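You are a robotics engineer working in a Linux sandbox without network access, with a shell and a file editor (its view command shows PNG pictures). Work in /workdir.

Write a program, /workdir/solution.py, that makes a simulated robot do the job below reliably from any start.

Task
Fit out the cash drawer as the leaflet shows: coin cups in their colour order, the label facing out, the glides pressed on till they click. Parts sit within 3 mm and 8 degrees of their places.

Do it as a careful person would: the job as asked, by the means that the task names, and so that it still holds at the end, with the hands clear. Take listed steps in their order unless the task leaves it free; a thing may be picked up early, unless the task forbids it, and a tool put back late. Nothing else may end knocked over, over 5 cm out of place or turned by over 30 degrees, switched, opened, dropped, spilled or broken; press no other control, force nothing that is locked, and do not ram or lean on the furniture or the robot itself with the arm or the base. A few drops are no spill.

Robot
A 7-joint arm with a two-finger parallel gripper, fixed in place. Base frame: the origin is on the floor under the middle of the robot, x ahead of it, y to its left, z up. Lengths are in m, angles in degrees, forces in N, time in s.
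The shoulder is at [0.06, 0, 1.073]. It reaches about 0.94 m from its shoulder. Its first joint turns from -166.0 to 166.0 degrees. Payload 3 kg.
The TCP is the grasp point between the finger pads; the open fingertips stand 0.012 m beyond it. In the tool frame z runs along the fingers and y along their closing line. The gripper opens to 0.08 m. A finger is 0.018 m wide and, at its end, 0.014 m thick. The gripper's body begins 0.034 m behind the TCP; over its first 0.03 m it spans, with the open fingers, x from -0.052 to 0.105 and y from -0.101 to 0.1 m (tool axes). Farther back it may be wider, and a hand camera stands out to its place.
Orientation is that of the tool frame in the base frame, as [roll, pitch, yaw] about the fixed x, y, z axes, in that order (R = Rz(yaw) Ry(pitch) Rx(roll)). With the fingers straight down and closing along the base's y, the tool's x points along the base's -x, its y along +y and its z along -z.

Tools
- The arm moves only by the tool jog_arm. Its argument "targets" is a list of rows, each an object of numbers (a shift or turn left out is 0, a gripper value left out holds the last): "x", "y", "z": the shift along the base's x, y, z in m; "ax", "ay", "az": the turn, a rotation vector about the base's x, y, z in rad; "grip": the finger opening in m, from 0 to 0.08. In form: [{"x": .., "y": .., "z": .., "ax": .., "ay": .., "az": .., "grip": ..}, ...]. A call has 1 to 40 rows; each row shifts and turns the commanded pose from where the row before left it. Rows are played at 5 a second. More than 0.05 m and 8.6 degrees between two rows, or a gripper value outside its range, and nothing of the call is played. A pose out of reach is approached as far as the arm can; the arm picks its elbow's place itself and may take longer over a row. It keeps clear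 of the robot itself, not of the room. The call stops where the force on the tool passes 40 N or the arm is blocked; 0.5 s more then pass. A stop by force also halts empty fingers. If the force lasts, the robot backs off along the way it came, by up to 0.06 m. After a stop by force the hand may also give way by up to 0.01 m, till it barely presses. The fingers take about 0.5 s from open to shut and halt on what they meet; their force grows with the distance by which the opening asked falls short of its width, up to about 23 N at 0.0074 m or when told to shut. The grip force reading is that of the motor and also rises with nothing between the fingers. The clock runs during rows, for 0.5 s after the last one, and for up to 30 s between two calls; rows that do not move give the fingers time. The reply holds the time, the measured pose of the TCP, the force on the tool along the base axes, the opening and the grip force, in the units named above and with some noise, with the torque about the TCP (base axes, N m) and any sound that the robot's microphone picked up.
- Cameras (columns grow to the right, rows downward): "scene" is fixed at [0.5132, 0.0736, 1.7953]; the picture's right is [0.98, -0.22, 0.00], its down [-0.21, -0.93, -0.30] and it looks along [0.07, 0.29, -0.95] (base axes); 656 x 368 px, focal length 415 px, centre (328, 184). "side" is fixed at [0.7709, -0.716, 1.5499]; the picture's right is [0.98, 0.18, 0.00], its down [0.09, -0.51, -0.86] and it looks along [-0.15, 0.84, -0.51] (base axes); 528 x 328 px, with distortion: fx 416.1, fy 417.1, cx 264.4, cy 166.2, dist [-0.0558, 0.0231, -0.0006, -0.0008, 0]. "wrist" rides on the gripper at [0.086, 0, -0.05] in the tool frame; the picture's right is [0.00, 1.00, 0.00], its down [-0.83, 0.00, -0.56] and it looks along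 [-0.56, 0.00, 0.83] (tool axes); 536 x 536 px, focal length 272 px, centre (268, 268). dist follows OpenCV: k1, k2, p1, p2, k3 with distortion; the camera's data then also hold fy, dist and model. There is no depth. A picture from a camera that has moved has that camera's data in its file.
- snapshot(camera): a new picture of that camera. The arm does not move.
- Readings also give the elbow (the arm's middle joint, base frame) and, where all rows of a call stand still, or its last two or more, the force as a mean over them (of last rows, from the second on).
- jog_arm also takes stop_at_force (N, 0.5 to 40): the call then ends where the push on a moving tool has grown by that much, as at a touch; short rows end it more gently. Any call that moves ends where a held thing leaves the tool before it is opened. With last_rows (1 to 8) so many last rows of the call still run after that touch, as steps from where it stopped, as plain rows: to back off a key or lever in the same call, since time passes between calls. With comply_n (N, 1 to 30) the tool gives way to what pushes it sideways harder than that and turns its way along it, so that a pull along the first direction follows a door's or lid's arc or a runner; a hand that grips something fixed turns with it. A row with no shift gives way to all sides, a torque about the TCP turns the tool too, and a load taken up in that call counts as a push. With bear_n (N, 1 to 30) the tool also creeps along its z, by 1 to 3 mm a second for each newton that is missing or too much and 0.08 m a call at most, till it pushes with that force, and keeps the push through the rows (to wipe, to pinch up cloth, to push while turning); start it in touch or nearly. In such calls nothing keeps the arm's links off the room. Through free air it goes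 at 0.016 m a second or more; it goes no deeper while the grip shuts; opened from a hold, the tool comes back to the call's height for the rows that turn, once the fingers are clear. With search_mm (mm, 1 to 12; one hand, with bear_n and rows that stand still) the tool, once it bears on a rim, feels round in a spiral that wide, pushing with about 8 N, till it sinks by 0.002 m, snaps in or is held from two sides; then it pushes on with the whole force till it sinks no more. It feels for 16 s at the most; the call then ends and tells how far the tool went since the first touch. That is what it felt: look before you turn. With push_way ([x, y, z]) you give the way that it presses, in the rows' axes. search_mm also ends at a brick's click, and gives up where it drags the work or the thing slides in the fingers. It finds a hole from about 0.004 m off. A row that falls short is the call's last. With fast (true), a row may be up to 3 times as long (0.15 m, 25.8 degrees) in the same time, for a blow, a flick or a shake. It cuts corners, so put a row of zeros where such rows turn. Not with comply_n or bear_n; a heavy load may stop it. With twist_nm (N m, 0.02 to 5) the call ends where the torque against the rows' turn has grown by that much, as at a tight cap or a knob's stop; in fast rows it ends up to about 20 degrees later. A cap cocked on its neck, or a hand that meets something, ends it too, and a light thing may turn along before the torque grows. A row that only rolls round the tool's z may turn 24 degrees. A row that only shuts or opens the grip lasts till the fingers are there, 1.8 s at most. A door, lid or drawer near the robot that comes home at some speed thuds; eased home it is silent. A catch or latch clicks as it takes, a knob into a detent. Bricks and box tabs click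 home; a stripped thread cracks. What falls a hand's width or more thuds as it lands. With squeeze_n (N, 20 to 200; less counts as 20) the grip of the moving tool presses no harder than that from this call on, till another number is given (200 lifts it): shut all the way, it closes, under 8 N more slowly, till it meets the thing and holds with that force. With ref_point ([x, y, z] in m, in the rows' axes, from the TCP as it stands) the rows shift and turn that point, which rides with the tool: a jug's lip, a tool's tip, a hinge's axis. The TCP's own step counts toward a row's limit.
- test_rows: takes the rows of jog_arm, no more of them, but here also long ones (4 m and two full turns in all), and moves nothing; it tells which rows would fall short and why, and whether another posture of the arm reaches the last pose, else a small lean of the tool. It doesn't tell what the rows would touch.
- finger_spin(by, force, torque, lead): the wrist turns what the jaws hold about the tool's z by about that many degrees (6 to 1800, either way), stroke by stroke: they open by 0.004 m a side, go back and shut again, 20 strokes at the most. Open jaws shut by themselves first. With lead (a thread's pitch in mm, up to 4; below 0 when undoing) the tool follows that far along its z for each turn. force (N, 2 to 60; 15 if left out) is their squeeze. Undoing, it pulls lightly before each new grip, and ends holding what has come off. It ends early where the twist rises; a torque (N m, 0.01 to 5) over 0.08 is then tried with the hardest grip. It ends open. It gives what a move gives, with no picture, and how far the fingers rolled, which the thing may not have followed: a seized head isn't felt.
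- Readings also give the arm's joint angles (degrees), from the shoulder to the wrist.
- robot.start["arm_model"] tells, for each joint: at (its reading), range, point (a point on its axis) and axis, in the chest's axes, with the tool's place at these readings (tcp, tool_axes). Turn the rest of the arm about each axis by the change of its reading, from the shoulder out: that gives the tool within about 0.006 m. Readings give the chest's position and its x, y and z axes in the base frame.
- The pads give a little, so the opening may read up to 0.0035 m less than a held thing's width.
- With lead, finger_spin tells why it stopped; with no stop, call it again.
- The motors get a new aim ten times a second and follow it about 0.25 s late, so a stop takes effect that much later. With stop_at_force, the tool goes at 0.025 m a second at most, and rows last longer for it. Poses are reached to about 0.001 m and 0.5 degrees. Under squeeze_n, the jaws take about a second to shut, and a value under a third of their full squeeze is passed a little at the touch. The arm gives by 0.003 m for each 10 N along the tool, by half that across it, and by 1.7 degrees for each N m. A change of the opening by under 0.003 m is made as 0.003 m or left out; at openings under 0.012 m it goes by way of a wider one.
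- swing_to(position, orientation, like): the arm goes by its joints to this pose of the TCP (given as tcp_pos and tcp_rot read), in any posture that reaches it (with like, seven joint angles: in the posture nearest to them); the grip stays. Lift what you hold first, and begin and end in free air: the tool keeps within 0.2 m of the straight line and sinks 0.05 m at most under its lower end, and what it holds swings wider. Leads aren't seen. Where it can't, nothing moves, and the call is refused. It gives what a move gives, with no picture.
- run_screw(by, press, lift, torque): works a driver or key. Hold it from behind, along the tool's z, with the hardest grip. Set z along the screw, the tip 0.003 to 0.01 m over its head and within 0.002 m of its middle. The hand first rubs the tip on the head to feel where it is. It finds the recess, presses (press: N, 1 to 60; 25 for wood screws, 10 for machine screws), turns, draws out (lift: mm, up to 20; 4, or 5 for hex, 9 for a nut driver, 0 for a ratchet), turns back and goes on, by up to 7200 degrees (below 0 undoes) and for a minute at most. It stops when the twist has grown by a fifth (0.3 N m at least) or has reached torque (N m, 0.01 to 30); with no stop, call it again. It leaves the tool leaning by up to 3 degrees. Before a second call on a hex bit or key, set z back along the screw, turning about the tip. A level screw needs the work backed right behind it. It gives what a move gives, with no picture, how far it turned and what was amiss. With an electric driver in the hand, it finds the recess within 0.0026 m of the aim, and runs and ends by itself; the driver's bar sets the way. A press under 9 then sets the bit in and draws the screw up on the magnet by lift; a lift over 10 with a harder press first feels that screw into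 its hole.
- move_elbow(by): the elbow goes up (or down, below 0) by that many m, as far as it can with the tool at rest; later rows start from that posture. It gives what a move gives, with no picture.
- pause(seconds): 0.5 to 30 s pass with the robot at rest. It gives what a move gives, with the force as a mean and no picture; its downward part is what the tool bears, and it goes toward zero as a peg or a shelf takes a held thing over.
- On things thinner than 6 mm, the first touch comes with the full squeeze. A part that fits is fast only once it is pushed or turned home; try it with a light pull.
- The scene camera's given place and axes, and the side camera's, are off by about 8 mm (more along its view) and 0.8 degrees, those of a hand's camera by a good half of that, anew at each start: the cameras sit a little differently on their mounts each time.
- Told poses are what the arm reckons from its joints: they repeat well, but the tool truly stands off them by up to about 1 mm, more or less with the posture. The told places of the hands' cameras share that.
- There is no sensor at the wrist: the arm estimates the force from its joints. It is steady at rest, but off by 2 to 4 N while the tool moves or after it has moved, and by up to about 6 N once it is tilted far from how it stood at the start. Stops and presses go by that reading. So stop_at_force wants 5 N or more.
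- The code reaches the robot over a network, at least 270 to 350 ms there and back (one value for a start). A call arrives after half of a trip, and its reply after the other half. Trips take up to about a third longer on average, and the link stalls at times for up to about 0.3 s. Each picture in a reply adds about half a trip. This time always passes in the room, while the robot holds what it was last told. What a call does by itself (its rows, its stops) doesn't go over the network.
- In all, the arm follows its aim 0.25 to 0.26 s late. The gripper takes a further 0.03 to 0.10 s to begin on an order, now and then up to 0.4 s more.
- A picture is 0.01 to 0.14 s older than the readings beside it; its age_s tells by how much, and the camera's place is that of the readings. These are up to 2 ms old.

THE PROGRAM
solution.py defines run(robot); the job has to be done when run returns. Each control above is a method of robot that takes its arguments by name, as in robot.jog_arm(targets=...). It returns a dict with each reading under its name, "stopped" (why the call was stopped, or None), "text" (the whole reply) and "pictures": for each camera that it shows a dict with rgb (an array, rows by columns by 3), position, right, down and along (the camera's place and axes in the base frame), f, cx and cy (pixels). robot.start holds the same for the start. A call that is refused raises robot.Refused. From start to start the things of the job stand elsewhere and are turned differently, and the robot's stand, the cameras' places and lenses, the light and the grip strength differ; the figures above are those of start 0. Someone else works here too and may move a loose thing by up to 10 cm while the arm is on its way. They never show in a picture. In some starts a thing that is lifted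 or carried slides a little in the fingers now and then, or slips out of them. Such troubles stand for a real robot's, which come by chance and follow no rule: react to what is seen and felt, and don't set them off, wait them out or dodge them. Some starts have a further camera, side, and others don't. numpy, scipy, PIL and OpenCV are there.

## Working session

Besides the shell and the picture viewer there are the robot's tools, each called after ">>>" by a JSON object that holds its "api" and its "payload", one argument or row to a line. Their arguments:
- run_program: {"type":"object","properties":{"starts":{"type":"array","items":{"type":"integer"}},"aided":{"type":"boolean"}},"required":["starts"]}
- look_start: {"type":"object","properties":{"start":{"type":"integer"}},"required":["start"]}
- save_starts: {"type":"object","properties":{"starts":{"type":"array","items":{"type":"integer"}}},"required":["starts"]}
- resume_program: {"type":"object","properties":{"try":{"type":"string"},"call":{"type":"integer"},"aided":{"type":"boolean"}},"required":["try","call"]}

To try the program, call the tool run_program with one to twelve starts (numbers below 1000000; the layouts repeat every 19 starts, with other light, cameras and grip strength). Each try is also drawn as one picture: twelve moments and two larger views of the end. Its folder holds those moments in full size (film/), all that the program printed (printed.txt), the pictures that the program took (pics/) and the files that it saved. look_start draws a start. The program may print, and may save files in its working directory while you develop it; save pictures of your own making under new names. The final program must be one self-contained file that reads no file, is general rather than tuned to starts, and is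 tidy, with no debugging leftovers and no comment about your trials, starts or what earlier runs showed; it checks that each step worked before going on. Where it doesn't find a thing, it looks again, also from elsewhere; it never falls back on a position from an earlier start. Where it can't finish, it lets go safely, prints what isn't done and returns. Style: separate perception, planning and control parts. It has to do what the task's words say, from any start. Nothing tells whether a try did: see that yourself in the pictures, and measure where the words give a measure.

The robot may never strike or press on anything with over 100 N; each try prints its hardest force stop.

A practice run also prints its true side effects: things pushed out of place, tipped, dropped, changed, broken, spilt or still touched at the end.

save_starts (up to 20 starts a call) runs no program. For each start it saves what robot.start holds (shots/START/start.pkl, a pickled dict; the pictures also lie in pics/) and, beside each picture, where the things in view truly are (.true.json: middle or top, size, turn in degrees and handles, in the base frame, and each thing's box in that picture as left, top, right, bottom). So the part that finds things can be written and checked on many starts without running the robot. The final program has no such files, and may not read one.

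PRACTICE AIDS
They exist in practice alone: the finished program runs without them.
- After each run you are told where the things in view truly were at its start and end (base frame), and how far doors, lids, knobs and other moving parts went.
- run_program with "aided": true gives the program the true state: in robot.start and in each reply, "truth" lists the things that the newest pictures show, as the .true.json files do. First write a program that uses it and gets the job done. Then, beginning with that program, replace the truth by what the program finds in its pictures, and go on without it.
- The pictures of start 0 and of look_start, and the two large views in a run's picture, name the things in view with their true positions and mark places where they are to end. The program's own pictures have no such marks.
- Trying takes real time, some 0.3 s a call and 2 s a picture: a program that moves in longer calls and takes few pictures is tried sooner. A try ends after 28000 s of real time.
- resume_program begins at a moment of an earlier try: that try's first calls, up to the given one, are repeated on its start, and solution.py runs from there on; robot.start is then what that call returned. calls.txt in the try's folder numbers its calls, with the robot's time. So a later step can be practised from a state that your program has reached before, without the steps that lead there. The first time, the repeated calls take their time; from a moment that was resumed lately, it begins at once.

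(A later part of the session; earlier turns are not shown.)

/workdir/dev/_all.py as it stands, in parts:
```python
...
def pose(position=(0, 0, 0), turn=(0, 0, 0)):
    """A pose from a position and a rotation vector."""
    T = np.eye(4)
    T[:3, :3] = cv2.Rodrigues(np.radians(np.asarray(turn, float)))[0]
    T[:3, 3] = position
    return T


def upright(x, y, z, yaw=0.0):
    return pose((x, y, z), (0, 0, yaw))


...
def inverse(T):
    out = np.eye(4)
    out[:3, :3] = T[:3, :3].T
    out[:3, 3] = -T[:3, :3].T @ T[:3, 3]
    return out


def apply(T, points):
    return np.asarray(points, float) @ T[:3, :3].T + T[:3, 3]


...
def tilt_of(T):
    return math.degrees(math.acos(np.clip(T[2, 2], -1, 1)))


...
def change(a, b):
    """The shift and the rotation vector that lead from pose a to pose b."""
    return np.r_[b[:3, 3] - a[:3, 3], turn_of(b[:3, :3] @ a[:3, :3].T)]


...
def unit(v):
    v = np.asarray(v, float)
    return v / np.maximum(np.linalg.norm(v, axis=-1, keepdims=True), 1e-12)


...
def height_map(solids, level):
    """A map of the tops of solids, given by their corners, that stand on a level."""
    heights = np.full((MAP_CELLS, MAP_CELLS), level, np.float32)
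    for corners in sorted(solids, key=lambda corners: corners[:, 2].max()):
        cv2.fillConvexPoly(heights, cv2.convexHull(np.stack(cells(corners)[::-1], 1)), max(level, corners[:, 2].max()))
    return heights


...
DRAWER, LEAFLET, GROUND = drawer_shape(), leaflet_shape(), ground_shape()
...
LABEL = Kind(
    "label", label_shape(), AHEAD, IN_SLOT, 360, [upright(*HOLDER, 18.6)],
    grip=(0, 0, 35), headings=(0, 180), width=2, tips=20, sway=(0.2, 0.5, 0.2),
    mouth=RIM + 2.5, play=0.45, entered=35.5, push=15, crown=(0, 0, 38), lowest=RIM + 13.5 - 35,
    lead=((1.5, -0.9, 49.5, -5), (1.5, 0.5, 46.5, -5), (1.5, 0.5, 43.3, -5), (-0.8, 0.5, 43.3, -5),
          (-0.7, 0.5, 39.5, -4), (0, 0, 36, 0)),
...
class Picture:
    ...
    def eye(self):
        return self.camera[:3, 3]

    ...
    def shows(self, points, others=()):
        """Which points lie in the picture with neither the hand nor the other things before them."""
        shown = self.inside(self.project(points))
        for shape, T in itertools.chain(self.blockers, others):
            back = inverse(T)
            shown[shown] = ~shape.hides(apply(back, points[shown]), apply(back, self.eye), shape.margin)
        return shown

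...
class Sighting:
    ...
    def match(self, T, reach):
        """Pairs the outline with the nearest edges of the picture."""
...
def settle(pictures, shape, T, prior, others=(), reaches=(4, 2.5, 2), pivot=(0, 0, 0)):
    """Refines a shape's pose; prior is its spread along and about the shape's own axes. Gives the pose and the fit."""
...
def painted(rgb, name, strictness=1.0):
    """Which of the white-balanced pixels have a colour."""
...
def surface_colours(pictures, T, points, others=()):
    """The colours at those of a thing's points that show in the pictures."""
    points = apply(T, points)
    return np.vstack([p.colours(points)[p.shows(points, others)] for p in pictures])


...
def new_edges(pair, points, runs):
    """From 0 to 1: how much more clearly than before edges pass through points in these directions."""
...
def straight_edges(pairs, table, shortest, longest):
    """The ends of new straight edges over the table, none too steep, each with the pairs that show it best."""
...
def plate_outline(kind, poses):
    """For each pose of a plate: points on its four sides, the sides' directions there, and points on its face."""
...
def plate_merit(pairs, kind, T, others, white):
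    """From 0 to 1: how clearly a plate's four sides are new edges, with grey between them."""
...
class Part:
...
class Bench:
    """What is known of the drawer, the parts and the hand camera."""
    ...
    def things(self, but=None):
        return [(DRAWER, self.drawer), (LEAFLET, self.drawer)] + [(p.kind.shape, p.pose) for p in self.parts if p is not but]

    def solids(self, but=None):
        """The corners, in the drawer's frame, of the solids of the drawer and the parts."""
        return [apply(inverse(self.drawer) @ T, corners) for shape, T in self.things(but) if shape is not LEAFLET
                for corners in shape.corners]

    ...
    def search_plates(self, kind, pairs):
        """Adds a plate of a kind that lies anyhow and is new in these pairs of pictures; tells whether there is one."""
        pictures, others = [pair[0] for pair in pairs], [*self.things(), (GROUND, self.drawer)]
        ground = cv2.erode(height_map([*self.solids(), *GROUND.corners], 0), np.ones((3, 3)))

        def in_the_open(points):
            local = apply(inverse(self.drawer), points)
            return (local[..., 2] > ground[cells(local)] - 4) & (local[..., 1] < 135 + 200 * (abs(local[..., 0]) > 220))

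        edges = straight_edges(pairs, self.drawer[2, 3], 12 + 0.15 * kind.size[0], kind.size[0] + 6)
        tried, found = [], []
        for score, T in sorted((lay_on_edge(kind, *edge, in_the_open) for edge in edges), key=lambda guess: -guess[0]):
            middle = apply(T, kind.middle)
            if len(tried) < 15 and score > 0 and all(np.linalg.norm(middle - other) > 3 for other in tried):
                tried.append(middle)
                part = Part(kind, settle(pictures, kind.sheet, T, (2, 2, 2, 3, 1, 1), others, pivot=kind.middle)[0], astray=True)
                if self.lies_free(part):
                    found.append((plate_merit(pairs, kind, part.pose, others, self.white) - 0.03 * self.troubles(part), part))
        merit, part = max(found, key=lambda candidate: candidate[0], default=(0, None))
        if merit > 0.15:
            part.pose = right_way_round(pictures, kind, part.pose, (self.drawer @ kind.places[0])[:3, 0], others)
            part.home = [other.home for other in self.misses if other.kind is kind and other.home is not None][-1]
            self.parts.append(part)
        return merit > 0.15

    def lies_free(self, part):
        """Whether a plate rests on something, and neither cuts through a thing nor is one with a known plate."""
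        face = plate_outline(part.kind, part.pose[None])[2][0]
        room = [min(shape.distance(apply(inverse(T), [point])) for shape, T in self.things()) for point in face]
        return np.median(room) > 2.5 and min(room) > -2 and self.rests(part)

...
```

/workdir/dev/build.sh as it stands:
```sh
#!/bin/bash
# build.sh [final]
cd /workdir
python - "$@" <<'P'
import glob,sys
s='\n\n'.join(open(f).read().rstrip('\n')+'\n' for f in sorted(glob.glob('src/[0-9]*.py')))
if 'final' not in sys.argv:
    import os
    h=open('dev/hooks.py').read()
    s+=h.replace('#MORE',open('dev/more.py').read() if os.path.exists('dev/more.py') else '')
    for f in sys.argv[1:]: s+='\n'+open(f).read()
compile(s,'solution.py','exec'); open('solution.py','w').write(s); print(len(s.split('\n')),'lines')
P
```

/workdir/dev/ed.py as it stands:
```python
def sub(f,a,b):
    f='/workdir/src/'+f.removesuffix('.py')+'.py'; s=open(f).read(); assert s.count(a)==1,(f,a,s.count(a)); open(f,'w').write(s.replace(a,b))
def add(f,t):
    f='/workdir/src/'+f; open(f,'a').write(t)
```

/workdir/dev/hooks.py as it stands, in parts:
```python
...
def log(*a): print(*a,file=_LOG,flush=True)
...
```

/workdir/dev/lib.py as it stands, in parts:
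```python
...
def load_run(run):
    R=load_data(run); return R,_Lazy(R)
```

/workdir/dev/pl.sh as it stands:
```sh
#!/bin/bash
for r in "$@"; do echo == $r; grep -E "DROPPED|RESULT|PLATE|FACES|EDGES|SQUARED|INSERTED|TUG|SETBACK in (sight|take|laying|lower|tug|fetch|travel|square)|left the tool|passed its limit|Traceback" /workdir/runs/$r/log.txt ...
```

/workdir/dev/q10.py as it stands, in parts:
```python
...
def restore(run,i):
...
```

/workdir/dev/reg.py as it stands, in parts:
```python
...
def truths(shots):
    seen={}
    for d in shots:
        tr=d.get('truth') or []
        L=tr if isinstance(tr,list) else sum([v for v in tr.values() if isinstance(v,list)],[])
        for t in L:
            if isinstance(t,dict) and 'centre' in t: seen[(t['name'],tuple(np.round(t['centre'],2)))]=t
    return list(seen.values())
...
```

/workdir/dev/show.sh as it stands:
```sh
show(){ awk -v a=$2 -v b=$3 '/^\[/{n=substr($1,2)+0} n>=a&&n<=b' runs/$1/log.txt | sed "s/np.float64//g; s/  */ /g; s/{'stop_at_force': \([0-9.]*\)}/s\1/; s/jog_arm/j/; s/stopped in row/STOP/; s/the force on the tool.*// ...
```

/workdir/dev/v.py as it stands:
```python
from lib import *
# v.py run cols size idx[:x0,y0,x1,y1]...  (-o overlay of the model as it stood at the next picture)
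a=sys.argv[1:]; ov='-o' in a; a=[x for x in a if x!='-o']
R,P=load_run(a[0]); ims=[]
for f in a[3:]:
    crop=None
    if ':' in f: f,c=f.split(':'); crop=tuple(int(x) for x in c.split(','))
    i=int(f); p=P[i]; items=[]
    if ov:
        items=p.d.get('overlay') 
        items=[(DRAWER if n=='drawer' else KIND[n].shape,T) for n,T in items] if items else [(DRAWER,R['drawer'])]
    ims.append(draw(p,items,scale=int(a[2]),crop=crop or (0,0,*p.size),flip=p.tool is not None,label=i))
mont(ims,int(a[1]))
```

>>> {"api": "run_program", "payload": {
  "starts": [76,77,78,79],
  "aided": true
}}

```text
start 76: the program ran to its end; ended at 1806 s after 840 calls; force stops 1, the hardest at 40 N; side effects: none; picture: runs/034_start76/film.png
truly, at the start (base frame, m): long divider middle [0.342, 0.655, 0.767], turned 45.0 degrees; cross divider middle [0.425, 0.569, 0.767], turned 45.0 degrees; cross divider middle [0.397, 0.598, 0.767], turned 45.0 degrees; cross divider middle [0.368, 0.626, 0.767], turned 45.0 degrees; yellow coin cup middle [0.772, 0.267, 0.775], turned -48.0 degrees; note weight middle [0.759, 0.128, 0.77], turned 31.0 degrees; red coin cup middle [0.664, 0.172, 0.775], turned -45.0 degrees; note weight middle [0.813, 0.154, 0.77], turned 46.0 degrees; green coin cup middle [0.812, 0.326, 0.775], turned -44.0 degrees; note weight middle [0.847, 0.197, 0.77], turned -133.0 degrees; blue coin cup middle [0.72, 0.226, 0.775], turned -55.0 degrees; note weight middle [0.886, 0.266, 0.77], turned -166.0 degrees; drawer lock middle [0.552, 0.241, 0.767], turned -45.0 degrees; drawer pull middle [0.472, 0.316, 0.759], turned -45.0 degrees; cash label middle [0.398, 0.398, 0.764], turned -45.0 degrees; drawer glide middle [0.238,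 0.603, 0.764], turned -8.0 degrees
truly, at the end (base frame, m): long divider middle [0.642, 0.198, 0.755], turned -53.0 degrees; cross divider middle [0.425, 0.569, 0.767], turned 45.0 degrees; cross divider middle [0.396, 0.598, 0.767], turned 45.0 degrees; cross divider middle [0.368, 0.626, 0.767], turned 45.0 degrees; yellow coin cup middle [0.772, 0.267, 0.775], turned -48.0 degrees; note weight middle [0.759, 0.128, 0.77], turned 31.0 degrees; red coin cup middle [0.703, 0.191, 0.775], turned -53.0 degrees; note weight middle [0.813, 0.154, 0.77], turned 46.0 degrees; green coin cup middle [0.812, 0.326, 0.775], turned -44.0 degrees; note weight middle [0.847, 0.197, 0.77], turned -133.0 degrees; blue coin cup middle [0.727, 0.232, 0.775], turned -51.0 degrees; note weight middle [0.886, 0.266, 0.77], turned -166.0 degrees; drawer lock middle [0.551, 0.241, 0.767], turned -45.0 degrees; drawer pull middle [0.472, 0.316, 0.759], turned -45.0 degrees; cash label middle [0.398, 0.399, 0.764], turned -45.0 degrees; drawer glide middle [0.238, 0.603, 0.764], turned -8.0 degrees
LOST label capped
LOST long divider capped
Not fitted: 3 cross dividers, 4 note weights, 4 coin cups, 1 lock, 1 label, 1 pull, 4 glides.

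start 77: the program ran to its end; ended at 1045 s after 466 calls; force stops 0; side effects: none; picture: runs/034_start77/film.png
truly, at the start (base frame, m): long divider middle [0.271, 0.655, 0.767], turned 45.0 degrees; cross divider middle [0.354, 0.569, 0.767], turned 45.0 degrees; cross divider middle [0.326, 0.598, 0.767], turned 45.0 degrees; cross divider middle [0.298, 0.626, 0.767], turned 45.0 degrees; yellow coin cup middle [0.697, 0.275, 0.775], turned -45.0 degrees; note weight middle [0.653, 0.12, 0.77], turned 50.0 degrees; red coin cup middle [0.576, 0.175, 0.775], turned -39.0 degrees; note weight middle [0.714, 0.15, 0.77], turned 38.0 degrees; green coin cup middle [0.752, 0.336, 0.775], turned -53.0 degrees; note weight middle [0.755, 0.195, 0.77], turned 48.0 degrees; blue coin cup middle [0.641, 0.212, 0.775], turned -46.0 degrees; note weight middle [0.819, 0.256, 0.77], turned 45.0 degrees; drawer lock middle [0.481, 0.241, 0.767], turned -45.0 degrees; drawer pull middle [0.401, 0.316, 0.759], turned -45.0 degrees; cash label middle [0.327, 0.398, 0.764], turned -45.0 degrees; drawer glide middle [0.202, 0.632, 0.764], turned -173.0 degrees
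truly, at the end (base frame, m): long divider middle [0.51, 0.425, 0.768], turned -45.0 degrees; cross divider middle [0.595, 0.408, 0.768], turned 45.0 degrees; cross divider middle [0.492, 0.509, 0.768], turned 45.0 degrees; cross divider middle [0.54, 0.145, 0.75], turned -39.0 degrees; yellow coin cup middle [0.697, 0.275, 0.775], turned -45.0 degrees; note weight middle [0.653, 0.12, 0.77], turned 50.0 degrees; red coin cup middle [0.585, 0.183, 0.775], turned -50.0 degrees; note weight middle [0.714, 0.15, 0.77], turned 38.0 degrees; green coin cup middle [0.752, 0.336, 0.775], turned -53.0 degrees; note weight middle [0.755, 0.195, 0.77], turned 48.0 degrees; blue coin cup middle [0.641, 0.212, 0.775], turned -46.0 degrees; note weight middle [0.819, 0.256, 0.77], turned 45.0 degrees; drawer lock middle [0.481, 0.241, 0.767], turned -45.0 degrees; drawer pull middle [0.401, 0.316, 0.759], turned -45.0 degrees; cash label middle [0.39, 0.436, 0.778], turned -45.0 degrees; drawer glide middle [0.202, 0.632, 0.764], turned -173.0 degrees
Not fitted: 1 cross divider, 4 note weights, 4 coin cups, 1 lock, 1 pull, 4 glides.

start 78: the program ran to its end; ended at 1511 s after 709 calls; force stops 0; side effects: none; picture: runs/034_start78/film.png
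truly, at the start (base frame, m): long divider middle [0.342, 0.585, 0.767], turned 45.0 degrees; cross divider middle [0.425, 0.499, 0.767], turned 45.0 degrees; cross divider middle [0.397, 0.527, 0.767], turned 45.0 degrees; cross divider middle [0.368, 0.555, 0.767], turned 45.0 degrees; yellow coin cup middle [0.766, 0.207, 0.775], turned -45.0 degrees; note weight middle [0.707, 0.015, 0.77], turned 67.0 degrees; red coin cup middle [0.664, 0.106, 0.775], turned -39.0 degrees; note weight middle [0.78, 0.085, 0.77], turned -147.0 degrees; green coin cup middle [0.82, 0.268, 0.775], turned 147.0 degrees; note weight middle [0.818, 0.126, 0.77], turned 43.0 degrees; blue coin cup middle [0.716, 0.153, 0.775], turned -45.0 degrees; note weight middle [0.89, 0.191, 0.77], turned -83.0 degrees; drawer lock middle [0.552, 0.17, 0.767], turned -45.0 degrees; drawer pull middle [0.472, 0.245, 0.759], turned -45.0 degrees; cash label middle [0.398, 0.327, 0.764], turned -45.0 degrees; drawer glide middle [0.285, 0.588, 0.764], turned -155.0 degrees
truly, at the end (base frame, m): long divider middle [0.415, 0.567, 0.759], turned 45.0 degrees; cross divider middle [0.455, 0.477, 0.752], turned 45.0 degrees; cross divider middle [0.366, 0.557, 0.78], turned 45.0 degrees; cross divider middle [0.369, 0.556, 0.767], turned 45.0 degrees; yellow coin cup middle [0.766, 0.207, 0.775], turned -45.0 degrees; note weight middle [0.707, 0.015, 0.77], turned 67.0 degrees; red coin cup middle [0.664, 0.106, 0.775], turned -39.0 degrees; note weight middle [0.78, 0.085, 0.77], turned -147.0 degrees; green coin cup middle [0.82, 0.268, 0.775], turned 147.0 degrees; note weight middle [0.818, 0.126, 0.77], turned 43.0 degrees; blue coin cup middle [0.716, 0.153, 0.775], turned -45.0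 degrees; note weight middle [0.89, 0.191, 0.77], turned -83.0 degrees; drawer lock middle [0.552, 0.17, 0.767], turned -45.0 degrees; drawer pull middle [0.472, 0.245, 0.759], turned -45.0 degrees; cash label middle [0.465, 0.368, 0.778], turned -45.0 degrees; drawer glide middle [0.285, 0.588, 0.764], turned -155.0 degrees
LOST cross divider capped
Not fitted: 1 cross divider, 4 note weights, 4 coin cups, 1 lock, 1 pull, 4 glides.

start 79: the program ran to its end; ended at 1951 s after 997 calls; force stops 0; side effects: cd label on the floor; picture: runs/034_start79/film.png
truly, at the start (base frame, m): long divider middle [0.271, 0.585, 0.767], turned 45.0 degrees; cross divider middle [0.354, 0.499, 0.767], turned 45.0 degrees; cross divider middle [0.326, 0.527, 0.767], turned 45.0 degrees; cross divider middle [0.298, 0.555, 0.767], turned 45.0 degrees; yellow coin cup middle [0.697, 0.204, 0.775], turned -45.0 degrees; note weight middle [0.657, 0.055, 0.77], turned 42.0 degrees; red coin cup middle [0.58, 0.119, 0.775], turned 54.0 degrees; note weight middle [0.705, 0.083, 0.77], turned 49.0 degrees; green coin cup middle [0.748, 0.252, 0.775], turned -46.0 degrees; note weight middle [0.772, 0.139, 0.77], turned 41.0 degrees; blue coin cup middle [0.645, 0.162, 0.775], turned -54.0 degrees; note weight middle [0.802, 0.177, 0.77], turned 42.0 degrees; drawer lock middle [0.481, 0.17, 0.767], turned -45.0 degrees; drawer pull middle [0.401, 0.245, 0.759], turned -45.0 degrees; cash label middle [0.327, 0.327, 0.764], turned -45.0 degrees; drawer glide middle [0.172, 0.541, 0.764], turned -29.0 degrees
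truly, at the end (base frame, m): long divider middle [0.51, 0.355, 0.768], turned 135.0 degrees; cross divider middle [0.493, 0.439, 0.768], turned 45.0 degrees; cross divider middle [0.327, 0.529, 0.767], turned 45.0 degrees; cross divider middle [0.298, 0.555, 0.767], turned 45.0 degrees; yellow coin cup middle [0.697, 0.204, 0.775], turned -45.0 degrees; note weight middle [0.657, 0.055, 0.77], turned 42.0 degrees; red coin cup middle [0.58, 0.119, 0.775], turned 54.0 degrees; note weight middle [0.705, 0.083, 0.77], turned 49.0 degrees; green coin cup middle [0.748, 0.252, 0.775], turned -46.0 degrees; note weight middle [0.772, 0.139, 0.77], turned 41.0 degrees; blue coin cup middle [0.645, 0.162, 0.775], turned -54.0 degrees; note weight middle [0.802, 0.177, 0.77], turned 42.0 degrees; drawer lock middle [0.481, 0.17, 0.767], turned -45.0 degrees; drawer pull middle [0.401, 0.245, 0.759], turned -45.0 degrees; cash label middle [0.467, -0.021, 0.001], turned 0.0 degrees; drawer glide middle [0.172, 0.541, 0.764], turned -29.0 degrees
LOST label capped
LOST cross divider capped
Not fitted: 2 cross dividers, 4 note weights, 4 coin cups, 1 lock, 1 pull, 4 glides.
```

```bash
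cd /workdir; grep -h "bear_n" runs/034_start76/log.txt | head -2 | cut -c1-200; W=125 dev/pl.sh 034_start76 034_start77
```

```text
[45] jog_arm 11 {'bear_n': 8.0, 'stop_at_force': 16.0} [-168.91 -239.85   12.52] F [-1.1, -2.0, 2.1] op 0.0 stopped in row 4: the force on the tool changed by as much as was asked; the commanded pose 
== 034_start76
 DROPPED label [-110 -194 108] row 3 of 7
 PLATE label pics 15 [-103. -242. 2] x [0.97 0.25 0.04] z [0.25 -0.97 -0.01] e-t [0.09 -0.65 1.06] tilt 90 [0.7 0.63 0.18]
 FACES 23
  take the fingers missed the label
  take the fingers missed the label
 PLATE label pics 24 [-104. -241. 2] x [0.97 0.26 0.01] z [0.26 -0.96 -0.04] e-t [0.14 -0.77 1.08] tilt 90 [0.68 0.19 0.18]
 FACES 18
[143] jog_arm 1 [-111.92 -264.59 1.72] F [-0.4 0.2 4.3] op 0.0149 stops so far: 1 the hardest at 40 N | stopped in row 1: the
  take the fingers missed the label
  take the fingers missed the label
 PLATE label pics 33 [-105. -241. 3] x [0.97 0.25 0.01] z [0.25 -0.97 -0.06] e-t [-0.51 -0.52 1.5 ] tilt 90 [0.67 0.14 0.13]
 FACES 16
  take the fingers missed the label
  take the fingers missed the label
 PLATE label pics 42 [-106. -241. 3] x [0.95 0.32 0.01] z [0.32 -0.94 -0.06] e-t [0.31 -0.62 1.56] tilt 90 [0.67 0.23 0.15]
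 FACES 14
  take the fingers missed the label
  take the fingers missed the label
 PLATE label pics 51 [-108. -239. 2] x [0.95 0.31 0.01] z [0.31 -0.95 -0.03] e-t [-0.38 -0.42 0.93] tilt 90 [0.64 0.63 0.43]
 FACES 12
  take the fingers missed the label
  take the fingers missed the label
 PLATE label pics 60 [-109. -238. 2] x [0.96 0.29 0.03] z [0.29 -0.96 -0 ] e-t [-0.77 -0.49 0.65] tilt 90 [0.63 0.45 0.17]
 FACES 14
  take the fingers missed the label
  take the fingers missed the label
 PLATE label pics 69 [-109. -240. 3] x [0.92 0.38 0.02] z [0.38 -0.92 -0.06] e-t [0.01 -0.96 1.3 ] tilt 90 [0.66 0.65 0.2]
 FACES 13
 SQUARED [-0.11 -0.06 3.77 -0.1 0.18 -0 ] tcp [-18.88 -0 36.57]
 INSERTED label [0.18 -0.27 0.9 -0.1 -0.01 -0.16]
RESULT LOST label True capped 357
 DROPPED L [-175 -50 102] row 12 of 22
 PLATE L pics 81 [-192. -63. 54] x [0.62 0.79 0.03] z [0.78 -0.62 0.08] e-t [-1.41 -1.26 0.34] tilt 88 [0.44 0.44 0.29]
 FACES 0
 EDGES at [68 3 22] w 44.0 tilt 5 to [350 -250 5]
 PLATE L pics 90 [286. -249. 2] x [1  0.01 0 ] z [0.01 -1  -0.06] e-t [1.17 -0.22 0.93] tilt 90 [0.54 0.53 0.53]
 FACES 48
  travel the arm was stopped on its way
 PLATE L pics 99 [196. -199. 15] x [0.91 -0.41 -0.03] z [-0.41 -0.91 -0.02] e-t [-0.31 -0.17 0.24] tilt 89 [0.62 0.61 0.61]
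 FACES 8
  take the fingers missed the L
  take the fingers missed the L
 PLATE L pics 108 [197. -197. 16] x [0.93 -0.37 -0.03] z [-0.38 -0.93 -0.02] e-t [0.66 -0.55 -0.6 ] tilt 89 [0.62 0.62 0.52]
 FACES 5
  take the fingers missed the L
  take the fingers missed the L
 PLATE L pics 117 [196. -194. 24] x [0.93 -0.36 -0.03] z [-0.34 -0.86 -0.37] e-t [0.16 -1.81 7.89] tilt 89 [0.28 0.2 0.19]
 FACES 0
 EDGES at [-17 3 22] w 44.0 tilt 22 to [265 -250 5]
  take the fingers missed the L
  take the fingers missed the L
 PLATE L pics 126 False [0.07 0.06 0.06]
  fetch the L cant be gripped where it is
  tug the L cant be gripped where it stands
 PLATE L pics 147 False [0.08 0.06 0.02]
  sight the L is not where it was
  fetch the L is not where it was
RESULT LOST L True capped 435
== 034_start77
 DROPPED label [-101 -159 108] row 5 of 7
 PLATE label pics 15 False [0.09 0.07 0.06]
 INSERTED label [0.22 -0.01 13.04 -0.39 0.07 0.11]
RESULT ok label True 69
 DROPPED L [0 -47 110] row 21 of 22
 PLATE L pics 27 [-7. -48. 51] x [0.98 0.07 -0.18] z [0.18 0  0.98] e-t [1.57 0.18 -1.12] tilt 10 [0.31 0.27 0.18]
 FACES 71
 SQUARED [0.05 0 0.4 -0 -0.1 -0 ] tcp [-0.51 -0 27.93]
 INSERTED L [0.82 0.45 0.3 -0 -0 -0.08]
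 INSERTED L [-0.46 0.4 0.55 -0 0 0.05]
RESULT ok L True 88
 DROPPED X [-125 -41 111] row 8 of 12
 PLATE X pics 40 [-115. -8. 53] x [-0.13 0.93 -0.35] z [0.69 0.34 0.64] e-t [0.41 1.79 -1.26] tilt 51 [0.38 0.31 0.3]
 FACES 33
 SQUARED [0.15 -0 3.83 -0 -0.31 0 ] tcp [-0.29 0 27.58]
 INSERTED X [0.58 -0.07 -0.1 0 -0.1 0.01]
 INSERTED X [-0.41 0.27 0.12 0 -0 0.15]
RESULT ok X True 85
 DROPPED X [-5 -32 102] row 19 of 24
 PLATE X pics 53 [3. -8. 38] x [0.07 0.94 -0.32] z [1  -0.06 0.04] e-t [0.96 -0.03 -0.13] tilt 89 [0.4 0.17 0.15]
 FACES 0
 EDGES at [0 3 22] w 44.0 tilt 19 to [290 -250 5]
 PLATE X pics 62 [291. -250. 2] x [1  -0.01 -0 ] z [-0.01 -1  -0.06] e-t [0.52 -0.59 1.1 ] tilt 90 [0.53 0.47 0.15]
 FACES 48
  travel the arm was stopped on its way
  travel the arm was stopped on its way
 INSERTED X [0.23 -0.03 0.26 -0.1 0 -0.05]
RESULT ok X True 179
```

```bash
cd /workdir && W=125 dev/pl.sh 034_start78 034_start79
```

```text
== 034_start78
 DROPPED label [-110 -195 107] row 3 of 7
 PLATE label pics 15 False [0.07 0.02 0.0]
 INSERTED label [-0.16 -0.53 12.82 0.11 0.01 -0.05]
RESULT ok label True 69
 DROPPED L [-39 -47 110] row 19 of 22
 PLATE L pics 27 [-59. -23. 37] x [0.95 0.22 -0.21] z [-0.22 0.97 0 ] e-t [0.87 0.53 0.19] tilt 87 [0.49 0.48 0.48]
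 FACES 0
 EDGES at [17 -3 22] w 44.0 tilt 12 to [265 -250 5]
 PLATE L pics 36 [281. -249. 1] x [1. -0. -0] z [-0  -1  -0.05] e-t [0.2 -0.79 -0.2 ] tilt 90 [0.54 0.49 0.3]
 FACES 48
 SQUARED [0.04 -0.22 -0.87 -0.3 -0.05 0 ] tcp [0.66 -0 42.23]
 INSERTED L [0.2 0.48 0.1 0 0.1 -0.08]
 INSERTED L [-0.49 0.36 -0.01 0.2 0.1 -0.07]
RESULT ok L True 144
 DROPPED X [-195 -68 111] row 4 of 12
 PLATE X pics 50 False [0.14 0.11 0.09]
 INSERTED X [0.35 -0.19 0.1 -0.2 -0.1 -0.17]
RESULT ok X True 88
 PLATE X pics 67 False [0.14 0.1 0.1]
 DROPPED X [-292 -75 90] row 2 of 25
 PLATE X pics 83 [6. -48. 59] x [1  -0.01 0.04] z [0.04 0.14 -0.99] e-t [6.37 -0.88 30.6 ] tilt 0 [0.15 0.14 0.14]
 FACES 0
  laying_out the fallen X cant be gripped where it lies
  tug the X cant be gripped where it stands
 PLATE X pics 95 False [0.12 0.09 0.04]
  fetch the X cant be gripped where it is
  tug the X cant be gripped where it stands
 PLATE X pics 104 [41. -33. 29] x [-1  0.02 -0.03] z [-0.03 -0.53 0.84] e-t [40.65 13.76 0.28] tilt 0 [0.18 0.16 0.13]
 FACES 32
 SQUARED [-0.98 1.38 -8.31 1.8 1.27 0.02] tcp [-1.03 -0 44.06]
  lower the X does not go in
 PLATE X pics 116 [-245. 55. 59] x [0.98 -0.04 0.21] z [-0.21 0.01 0.98] e-t [0.23 -0.29 -0.78] tilt 12 [0.4 0.39 0.35]
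 FACES 42
 SQUARED [-0.06 0.15 -15.53 0.2 0.08 0 ] tcp [-0.04 -0 43.46]
  lower the X does not go in
RESULT LOST X True capped 361
== 034_start79
 DROPPED label [-97 -141 108] row 6 of 7
 PLATE label pics 15 [-115. -155. 1] x [1  0.02 0.03] z [-0.02 1  -0.02] e-t [-0.31 -0.36 -0.05] tilt 90 [0.55 0.16 0.15]
 FACES 0
  laying_out the fallen label cant be gripped where it lies
 TUG label [-115 -155 15] [15 0 0]
 PLATE label pics 24 [-100. -153. 2] x [-1  -0.03 -0.04] z [0.02 -1  0.02] e-t [-0.21 0.09 0.54] tilt 90 [0.55 0.5 0.16]
 FACES 0
 EDGES at [0 -10 19] w 50.0 tilt 0 to [305 -252 12]
 PLATE label pics 33 [304. -251. 2] x [1  -0.01 -0.01] z [0.01 1  0.06] e-t [0.32 -1.04 0.88] tilt 90 [0.6 0.22 0.22]
 FACES 0
 EDGES at [-0 -9 19] w 38.0 tilt 13 to [305 -252 11]
 PLATE label pics 42 [305. -247. 2] x [1. -0. -0] z [0  1  0.06] e-t [0.79 -0.7 1.18] tilt 90 [0.58 0.25 0.22]
 FACES 0
 EDGES at [12 -8 19] w 38.0 tilt 0 to [293 -252 10]
[235] jog_arm 32 [297.23 -249.64 92.38] F [1.6 -0.9 -0.2] op 0.0267 stopped in row 26: the held thing left the tool; the comm
  travel the arm was stopped on its way
 PLATE label pics 51 False [0.02 0.01 0.01]
  take the fingers missed the label
  take the fingers missed the label
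  fetch the fingers missed the label
 PLATE label pics 70 False [0.03 0.02 0.02]
  take the fingers missed the label
  take the fingers missed the label
  fetch the fingers missed the label
 PLATE label pics 83 False [0.04 0.04 0.02]
  sight the label is not where it was
  fetch the label is not where it was
RESULT LOST label True capped 375
 DROPPED L [-19 -47 110] row 20 of 22
 PLATE L pics 97 [-29. -66. 39] x [0.96 0.17 -0.2 ] z [0.21 -0.96 0.17] e-t [-1.02 -0.54 0.41] tilt 82 [0.44 0.43 0.43]
 FACES 0
 EDGES at [68 3 22] w 44.0 tilt 15 to [350 -250 5]
[478] jog_arm 5 [37.65 -54.17 58.38] F [-0.4 1.0 0.2] op 0.0 stopped in row 5: the held thing left the tool; the commanded po
  take the L did not come up
  take the L did not come up
 PLATE L pics 106 [-29. -63. 36] x [0.97 0.12 -0.21] z [0.12 -0.99 0.03] e-t [0.36 0.26 -0.25] tilt 89 [0.45 0.44 0.44]
 FACES 0
 EDGES at [-85 11 22] w 44.0 tilt 0 to [197 -252 13]
 PLATE L pics 115 [285. -247. 3] x [1  0.01 -0 ] z [0.01 -1  -0.06] e-t [2.1 0.04 1.61] tilt 90 [0.43 0.43 0.42]
 FACES 48
 SQUARED [-0.12 0 0.28 0 0.16 -0 ] tcp [-0.54 -0 43.03]
 INSERTED L [-0.51 0.55 -0.3 0 0 -0.1 ]
 INSERTED L [0.05 -0.26 0.39 -0 0.1 0.04]
RESULT ok L True 198
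 DROPPED X [-72 -20 99] row 12 of 12
 PLATE X pics 129 [-56. 0. 33] x [0. 1. 0] z [0.7  0  -0.71] e-t [16.64 0.18 4.75] tilt 0 [0.17 0.16 0.16]
 FACES 0
  laying_out the fallen X cant be gripped where it lies
 TUG X [-56 0 62] [15 0 0]
 PLATE X pics 138 [-56. -3. 33] x [0. 1. 0] z [0.7  0  -0.71] e-t [16.54 -2.66 4.93] tilt 0 [0.24 0.16 0.13]
 FACES 0
  laying_out the fallen X cant be gripped where it lies
 TUG X [-56 -3 62] [15 0 0]
 PLATE X pics 147 False [0.17 0.17 0.14]
  lower the X does not go in
  lower the X does not go in
RESULT LOST X True capped 375
```

```bash
cd /workdir && source dev/show.sh; grep -n "travel the arm\|SETBACK in travel" runs/034_start7[67]/log.txt | head; for r in 76 77; do grep -B7 -m1 "SETBACK in travel" runs/034_start$r/log.txt | cut -c1-250; done; echo; grep -B8 -m1 "fingers missed" runs/034_start76/log.txt | cut -c1-200
```

```text
runs/034_start76/log.txt:491:  SETBACK in travel the arm was stopped on its way
runs/034_start77/log.txt:402:  SETBACK in travel the arm was stopped on its way
runs/034_start77/log.txt:418:  SETBACK in travel the arm was stopped on its way
  TAKEN long divider None [ 285.41 -227.46   -7.25   78.31    0.43    0.58] heading -179 lean 78 [-0.75  0.   -0.01  0.   -0.19  0.  ]
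[509] jog_arm 40  [ 196.73 -235.91  135.42] F [-1.0, 2.0, 1.0] op 0.0016 out of reach, approached as far as the arm can: row 9 (row 9: joint 6 at its end (1 is at the shoulder); short by 0.004 m and 1.0 degrees) | stops so far: 1, the hardest at 40 N
[510] move_elbow 0 {'by': 0.15} [ 197.3  -236.06  135.32] F [-0.2, 2.4, -0.1] op 0.0016 out of reach, approached as far as the arm can: row 1 | stops so far: 1, the hardest at 40 N
[511] jog_arm 32  [ 194.96 -235.42  136.02] F [0.9, 0.4, 0.5] op 0.0016 out of reach, approached as far as the arm can: row 2 (row 2: joint 6 at its end (1 is at the shoulder); short by 0.018 m and 3.0 degrees) | stops so far: 1, the hardest at 40 N
[512] move_elbow 0 {'by': 0.15} [ 195.17 -235.49  136.12] F [0.9, 0.3, 0.5] op 0.0016 out of reach, approached as far as the arm can: row 1 | stops so far: 1, the hardest at 40 N
[513] jog_arm 31  [ 192.27 -234.85  137.22] F [0.9, 0.8, 0.1] op 0.0016 out of reach, approached as far as the arm can: row 1 (row 1: joint 6 at its end (1 is at the shoulder); short by 0.018 m and 3.0 degrees) | stops so far: 1, the hardest at 40 N
[514] move_elbow 0 {'by': 0.15} [ 192.42 -235.    137.22] F [0.9, 0.8, 0.2] op 0.0016 out of reach, approached as far as the arm can: row 1 | stops so far: 1, the hardest at 40 N
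  SETBACK in travel the arm was stopped on its way
  TAKEN cross divider None [ 290.99 -228.35   -5.64   78.24   -0.01   -0.46] heading 0 lean 78 [-0.57  0.    2.98  0.   -0.15  0.  ]
[390] jog_arm 40  [ 239.53 -238.54  141.38] F [3.2, -0.4, 1.4] op 0.002 out of reach, approached as far as the arm can: row 10 (row 10: joint 6 at its end (1 is at the shoulder); short by 0.006 m and 1.0 degrees)
[391] move_elbow 0 {'by': 0.15} [ 239.81 -238.82  141.08] F [1.6, -0.4, 1.9] op 0.002 out of reach, approached as far as the arm can: row 1
[392] jog_arm 33  [ 237.27 -237.69  142.18] F [3.3, -1.5, 0.0] op 0.002 out of reach, approached as far as the arm can: row 1 (row 1: joint 6 at its end (1 is at the shoulder); short by 0.017 m and 3.0 degrees)
[393] move_elbow 0 {'by': 0.15} [ 237.34 -237.62  142.18] F [3.4, -1.5, 0.0] op 0.002 out of reach, approached as far as the arm can: row 1
[394] jog_arm 33  [ 234.37 -237.06  142.98] F [1.1, -1.2, 1.2] op 0.002 out of reach, approached as far as the arm can: row 1 (row 1: joint 6 at its end (1 is at the shoulder); short by 0.018 m and 3.0 degrees)
[395] move_elbow 0 {'by': 0.15} [ 234.44 -236.99  142.98] F [1.1, -1.3, 1.0] op 0.002 out of reach, approached as far as the arm can: row 1
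  SETBACK in travel the arm was stopped on its way

[94] jog_arm 1  [ -90.14 -294.14   41.82] F [0.6, -0.2, 1.5] op 0.0364 
[95] jog_arm 6 {'stop_at_force': 8.0} [ -94.52 -275.48   20.22] F [-1.2, -0.4, 2.2] op 0.0364 
[96] jog_arm 5 {'stop_at_force': 8.0} [ -96.36 -268.83   12.62] F [-0.5, -0.3, 2.3] op 0.0364 
[97] jog_arm 5 {'stop_at_force': 8.0} [ -97.64 -262.18    6.82] F [-0.5, -1.7, 2.0] op 0.0364 
[98] jog_arm 4 {'stop_at_force': 8.0} [ -98.98 -257.16    2.22] F [-0.4, 0.0, 1.9] op 0.0364 
[99] jog_arm 1  [ -98.98 -260.42    5.42] F [-4.6, -5.6, 11.4] op 0.0145 
[100] jog_arm 5  [ -98.56 -258.86   16.92] F [-3.6, -4.2, 16.9] op 0.0065 
[101] jog_arm 1  [ -99.48 -255.4    24.42] F [-0.8, 2.0, -0.2] op 0.0149 
  SETBACK in take the fingers missed the label
```

```bash
cd /workdir && grep -n "def plate_marks" -A10 src/20_shapes.py; cat dev/reg.py | head -40; cd dev; python v.py 034_start78 3 400 50 52 55 56 57 58 >/dev/null; python - <<'EOF'
from q10 import *
for run,i in (('034_start78',58),('034_start79',137),('034_start78',75)):
    R,P=load_run(run); D=inverse(R['drawer'])
    for t in {t['name']+str(t['centre']):t for t in truths(R['shots'][i-8:i+1]) if 'cross' in t['name']}.values(): print(run,apply(D,1000*np.array(t['centre'])).round(),t['tilt'],t.get('turn'))
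EOF
```

```text
78:def plate_marks(length, height, xs, faces, low, high):
79-    """Upright lines on a plate's faces: the sides of its notches, or the strokes of its print."""
80-    shape = Shape(1.0)
81-    for x, y in grid(xs, faces):
82-        shape.line((x, y, low), (x, y, high))
83-    return shape.block((-length / 2, -1, 0), (length / 2, 1, height))
84-
85-
86-def plate_ends(length, height):
87-    """The two ends of a plate's bright top edge."""
88-    shape = Shape(0.25)
from lib import *
def truths(shots):
    seen={}
    for d in shots:
        tr=d.get('truth') or []
        L=tr if isinstance(tr,list) else sum([v for v in tr.values() if isinstance(v,list)],[])
        for t in L:
            if isinstance(t,dict) and 'centre' in t: seen[(t['name'],tuple(np.round(t['centre'],2)))]=t
    return list(seen.values())
def survey(run):
    R=load_data(run)
    W=[d for d in R['shots'] if d['camera']=='wrist'][:12]
    P=[Picture(d,d['tool'],d['opening']).mounted(R['mount']) for d in W]
    b=Bench(P[0]); b.drawer=R['drawer']; b.mount=R['mount']; P=P[2:]; b.balance(P[0])
    pics={AHEAD:[P[0],P[1],P[9]],RIGHT:[P[3],P[4]],LEFT:[P[6],P[7]],LEAFLET:[P[5]]}
    return b,pics,truths(W[2:])
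def check(b,L):
    out=[f'MISSING {k.name}' for k in KINDS if b.missing(k)]
    for p in b.parts:
        c=p.kind.corners; mid=apply(p.pose,(c.min(0)+c.max(0))/2)
        M=[t for t in L if p.kind.name.split()[-1] in t['name']]
        if not M: continue
        t=min(M,key=lambda t:np.linalg.norm(1000*np.array(t['centre'])-mid)); e=(mid-1000*np.array(t['centre']))@b.drawer[:3,:3]
        if np.linalg.norm(e)>4 and p.kind is not GLIDE or p.kind is CUP and p.colour not in t['name']: out.append(f'{p.kind.name} {p.colour or ""} {e.round(1)}')
    return out
if __name__=='__main__':
    runs=sys.argv[1:] or [r for r in sorted(os.listdir('/workdir/runs')) if r>='015' and os.path.exists(f'/workdir/runs/{r}/data.pkl') and r[:3]!='018']
    for run in runs:
        b,pics,L=survey(run)
        for k in KINDS: b.search(k,pics[k.store],k.store)
        print(run,len(L),check(b,L),flush=True)
034_start78 [-176.  -49.   13.] 111 None
034_start78 [-252.  -55.   28.] 0 None
034_start78 [-293.  -55.   28.] 0 None
034_start79 [-72.  -0.  28.] 0 None
034_start79 [-253.  -55.   27.] 0 None
034_start79 [-292.  -55.   27.] 0 None
034_start78 [-176.  -49.   13.] 111 None
034_start78 [-73.   1.  29.] 0 None
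034_start78 [-293.  -55.   28.] 0 None
```

View /workdir/view/a.png

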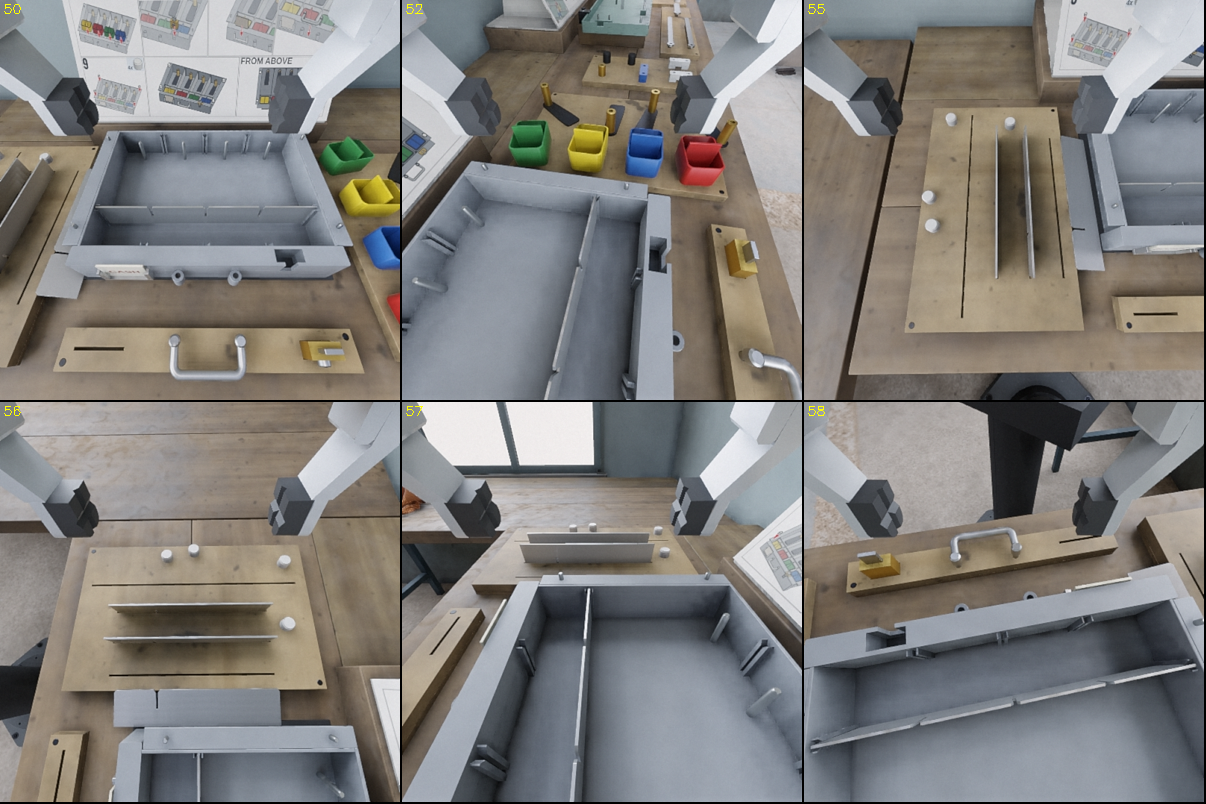

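```bash
cd /workdir/dev && cat > q39.py <<'EOF'
from q10 import *
import re, lib
def cases(prefix):
    for run in sorted(r for r in os.listdir('/workdir/runs') if r.startswith(prefix)):
        for l in open(f'/workdir/runs/{run}/log.txt'):
            m=re.match(r'\s+PLATE (.*) pics (\d+)',l)
            if m: yield run,m.group(1),int(m.group(2))
def setup(run,name,i):
    R,P,b,pl=restore(run,i+8); k=KIND[name]
    W=[j for j,d in enumerate(R['shots']) if d['camera']=='wrist'][2:12]; del W[5]
    pairs=[(P[i+n],P[j]) for n,j in enumerate(W)]
    b.misses=[Part(k,b.drawer@(upright(-110,-195,5) if k is LABEL else upright(-212,-52,5,90)),home=b.drawer@(upright(-110,-195,5) if k is LABEL else upright(-212,-52,5,90)))]
    return R,P,b,pl,k,pairs
def truth_of(R,b,k,i):
    D=inverse(b.drawer); L=[t for t in truths(R['shots'][i:i+9]) if k.name.split()[0] in t['name']]
    L=[t for t in L if not any(p.kind is k and np.linalg.norm(apply(p.pose,k.middle)-1000*np.array(t['centre']))<6 for p in b.parts)]
    return [(apply(D,1000*np.array(t['centre'])).round().tolist(),t['tilt']) for t in L][:1]
if __name__=='__main__':
  G=Bench.search_plates.__globals__; pm=G['plate_merit']; M=[]
  def f(*a): M.append(round(float(pm(*a)),2)); return M[-1]
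  G['plate_merit']=f
  for run,name,i in cases(sys.argv[1]):
    if sys.argv[2:] and f'{run[9:]}:{i}' not in sys.argv[2:]: continue
    R,P,b,pl,k,pairs=setup(run,name,i); t0=time.time(); M.clear(); tr=truth_of(R,b,k,i)
    r=b.search_plates(k,pairs); D=inverse(b.drawer); p=b.parts[-1]
    print(run[9:],i,name[:5],r and (apply(D@p.pose,k.middle).round().tolist(),round(tilt_of(p.pose))),'true',tr,sorted(M)[::-1][:3],f'{time.time()-t0:.0f}s',flush=True)
EOF
cat > e1.py <<'EOF'
from ed import *
sub('50_bench','''        ground = cv2.erode(height_map([*self.solids(), *GROUND.corners], 0), np.ones((3, 3)))
''','''        ground = cv2.erode(height_map([*self.solids(), *GROUND.corners], 0), np.ones((5, 5)))
''')
sub('50_bench','min(room) > -2 and','min(room) > -6 and')
EOF
python e1.py; cd ..; dev/build.sh; cd dev; time python q39.py 034 78:50 78:67 78:83 78:95 78:104 79:129 79:138 79:147 77:27 77:40 77:53 76:117 76:126
```

```text
2397 lines
76 117 long  ([197.0, -194.0, 16.0], 89) true [([196.0, -193.0, 16.0], 89)] [0.64, 0.63, 0.63] 14s
76 126 long  ([205.0, -164.0, 16.0], 88) true [([204.0, -164.0, 15.0], 85)] [0.55, 0.54, 0.27] 12s
77 27 long  ([-7.0, -48.0, 51.0], 10) true [([-9.0, -48.0, 52.0], 10)] [0.32, 0.31, 0.28] 11s
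77 40 cross ([-115.0, -8.0, 53.0], 50) true [([-115.0, -10.0, 54.0], 51)] [0.38, 0.33, 0.28] 16s
77 53 cross ([3.0, -8.0, 38.0], 88) true [([2.0, -8.0, 38.0], 89)] [0.39, 0.29, 0.18] 21s
78 50 cross False true [([-176.0, -49.0, 13.0], 111)] [0.13, 0.11, 0.09] 18s
78 67 cross False true [([-176.0, -49.0, 13.0], 111)] [0.15, 0.13, 0.1] 21s
78 83 cross ([-73.0, -25.0, 36.0], 165) true [([-176.0, -49.0, 13.0], 111)] [0.16, 0.15, 0.14] 22s
78 95 cross ([29.0, -47.0, 32.0], 168) true [([-176.0, -49.0, 13.0], 111)] [0.25, 0.13, 0.09] 22s
78 104 cross False true [([-176.0, -49.0, 13.0], 111)] [0.15, 0.14, 0.13] 21s
79 129 cross ([-56.0, 0.0, 33.0], 136) true [([-72.0, -0.0, 28.0], 0)] [0.17, 0.16, 0.16] 20s
79 138 cross ([-56.0, -3.0, 33.0], 136) true [([-72.0, -0.0, 28.0], 0)] [0.24, 0.16, 0.13] 17s
79 147 cross ([-56.0, 8.0, 33.0], 136) true [([-72.0, 1.0, 28.0], 0)] [0.17, 0.17, 0.13] 18s
real	3m55.836s
user	4m1.286s
sys	0m2.673s
```

```bash
cd /workdir/dev && cat > q40.py <<'EOF'
from q39 import *
np.set_printoptions(precision=2,suppress=True)
for run,i,T0 in (('034_start78',50,pose((-176,-49,13))@pose(turn=(0,21,0))@pose(turn=(0,0,90))@pose(turn=(90,0,0))@pose((0,0,-22))),('034_start79',129,upright(-72,0,6,90))):
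    R,P,b,pl,k,pairs=setup(run,'cross divider',i); D=inverse(b.drawer); T=b.drawer@T0
    others=[*b.things(),(GROUND,b.drawer)]; pics=[p[0] for p in pairs]
    print('true merit',plate_merit(pairs,k,T,others,b.white),b.lies_free(Part(k,T)))
    U,fit=settle(pics,k.sheet,T,(2,2,2,3,1,1),others,pivot=k.middle); print(change(T,U),fit.support,plate_merit(pairs,k,U,others,b.white))
    (points,),(runs,),(face,)=plate_outline(k,T[None])
    for pr in pairs: print(round(abs(unit(pr[0].eye-face.mean(0))@T[:3,1]),2),pr[0].shows(points,others).reshape(4,-1).sum(1),(new_edges(pr,points,runs)*pr[0].shows(points,others)).reshape(4,-1).sum(1))
    c=surface_colours(pics,np.eye(4),face,others)/b.white; print(len(c),painted(c,'grey').mean())
    for a,c,ps in straight_edges(pairs,b.drawer[2,3],12+.15*198,204):
        a,c=apply(D,a),apply(D,c)
        if abs(a[0]-T0[0,3])<50 and abs(c[0]-T0[0,3])<50: print('edge',a.round(),c.round())
EOF
python q40.py
```

```text
true merit 0.4578001733310057 True
[ 1.54  0.72 -0.98  0.84  0.93  0.05] 0.8608695652173913 0.44379843697838484
0.89 [9 1 9 1] [4.53 0.86 6.58 0.  ]
0.71 [3 1 9 0] [1.42 0.87 6.76 0.  ]
0.92 [0 0 0 0] [0. 0. 0. 0.]
0.81 [0 0 0 0] [0. 0. 0. 0.]
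0.75 [0 0 0 0] [0. 0. 0. 0.]
0.69 [9 2 9 7] [0.25 0.89 6.66 5.44]
0.87 [9 1 9 7] [0.93 0.82 6.51 5.69]
0.86 [0 0 1 0] [0. 0. 0. 0.]
0.93 [2 0 9 0] [1.1  0.   6.51 0.  ]
59 1.0
edge [-197. -146.   16.] [-157. -148.    4.]
edge [-179.   10.   56.] [-180. -161.   56.]
edge [-181. -159.   58.] [-179.    6.   60.]
edge [-197. -145.   18.] [-157. -147.    4.]
edge [-177.  -64.   46.] [-175. -168.   48.]
edge [-170. -167.   54.] [-175.  -67.   50.]
edge [-199.  -97.   18.] [-196. -143.   20.]
edge [-196. -146.   20.] [-157. -148.    4.]
edge [-218.   25.   44.] [-210. -155.   14.]
edge [-175. -146.   48.] [-176.   17.   50.]
edge [-194. -146.   20.] [-156. -149.    2.]
edge [-154. -148.    2.] [-157. -107.   10.]
edge [-156.   50.    6.] [-194.   47.   24.]
edge [-196. -146.   18.] [-155. -147.    6.]
edge [-166.  -94.   58.] [-168. -138.   56.]
edge [-202. -150.   28.] [-198. -104.   32.]
edge [-188. -105.   28.] [-200. -143.   16.]
true merit 0.20543864785417343 True
[ 0.35  0.05 -0.18  0.   -0.3  -0.06] 0.9214175654853621 0.18631475877728698
0.2 [6 9 0 9] [2.84 5.43 0.   1.91]
0.23 [3 9 0 9] [1.18 5.11 0.   0.88]
0.44 [0 0 0 0] [0. 0. 0. 0.]
0.74 [0 0 0 0] [0. 0. 0. 0.]
0.78 [0 0 0 0] [0. 0. 0. 0.]
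0.6 [8 9 0 0] [4.37 5.85 0.   0.  ]
0.47 [0 0 0 0] [0. 0. 0. 0.]
0.56 [9 9 9 9] [4.61 4.19 0.   0.  ]
0.38 [6 5 9 0] [3.35 3.13 0.   0.  ]
110 1.0
edge [-71. -97.  50.] [-70.  39.  50.]
edge [-75.  91.  48.] [-74. -38.  50.]
edge [-74. -39.  50.] [-74. -96.  48.]
edge [-108.   58.   84.] [-73.  97.  54.]
edge [-73.  83.  52.] [-74. -93.  48.]
edge [-71. -94.  50.] [-70.  94.  50.]
edge [-45. 125.  26.] [-37.  72.  14.]
edge [-112.  -38.   42.] [-74. -55.  54.]
edge [-71. -45.  50.] [-70.  96.  50.]
edge [-38. -44.  46.] [-79. -49.  58.]
edge [-71. -95.  50.] [-71. -51.  50.]
edge [-72.  14.  48.] [-72. -96.  48.]
edge [-84.  70.  20.] [-85. -30.  22.]
edge [-72.  93.  48.] [-72.  18.  48.]
edge [-79. -54.  14.] [-91. -91.  28.]
edge [-112.  -49.   10.] [-69. -46.   2.]
edge [-72.  99.  50.] [-71. -97.  52.]
edge [-70. -98.  50.] [-70. 100.  50.]
edge [-51. 106.  22.] [-30.  69.  26.]
edge [-33.  86.   8.] [-51. 123.   6.]
edge [-70. -94.   8.] [-72. -52.   4.]
edge [-71.  -2.   6.] [-72.  62.   4.]
edge [-62.  63.  20.] [-74.  99.   0.]
edge [-72.   7.  52.] [-73. -98.  50.]
edge [-71. -98.  50.] [-71.   8.  50.]
edge [-71. -95.   6.] [-71. -49.   4.]
edge [-71. -43.   6.] [-72.  24.   4.]
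```

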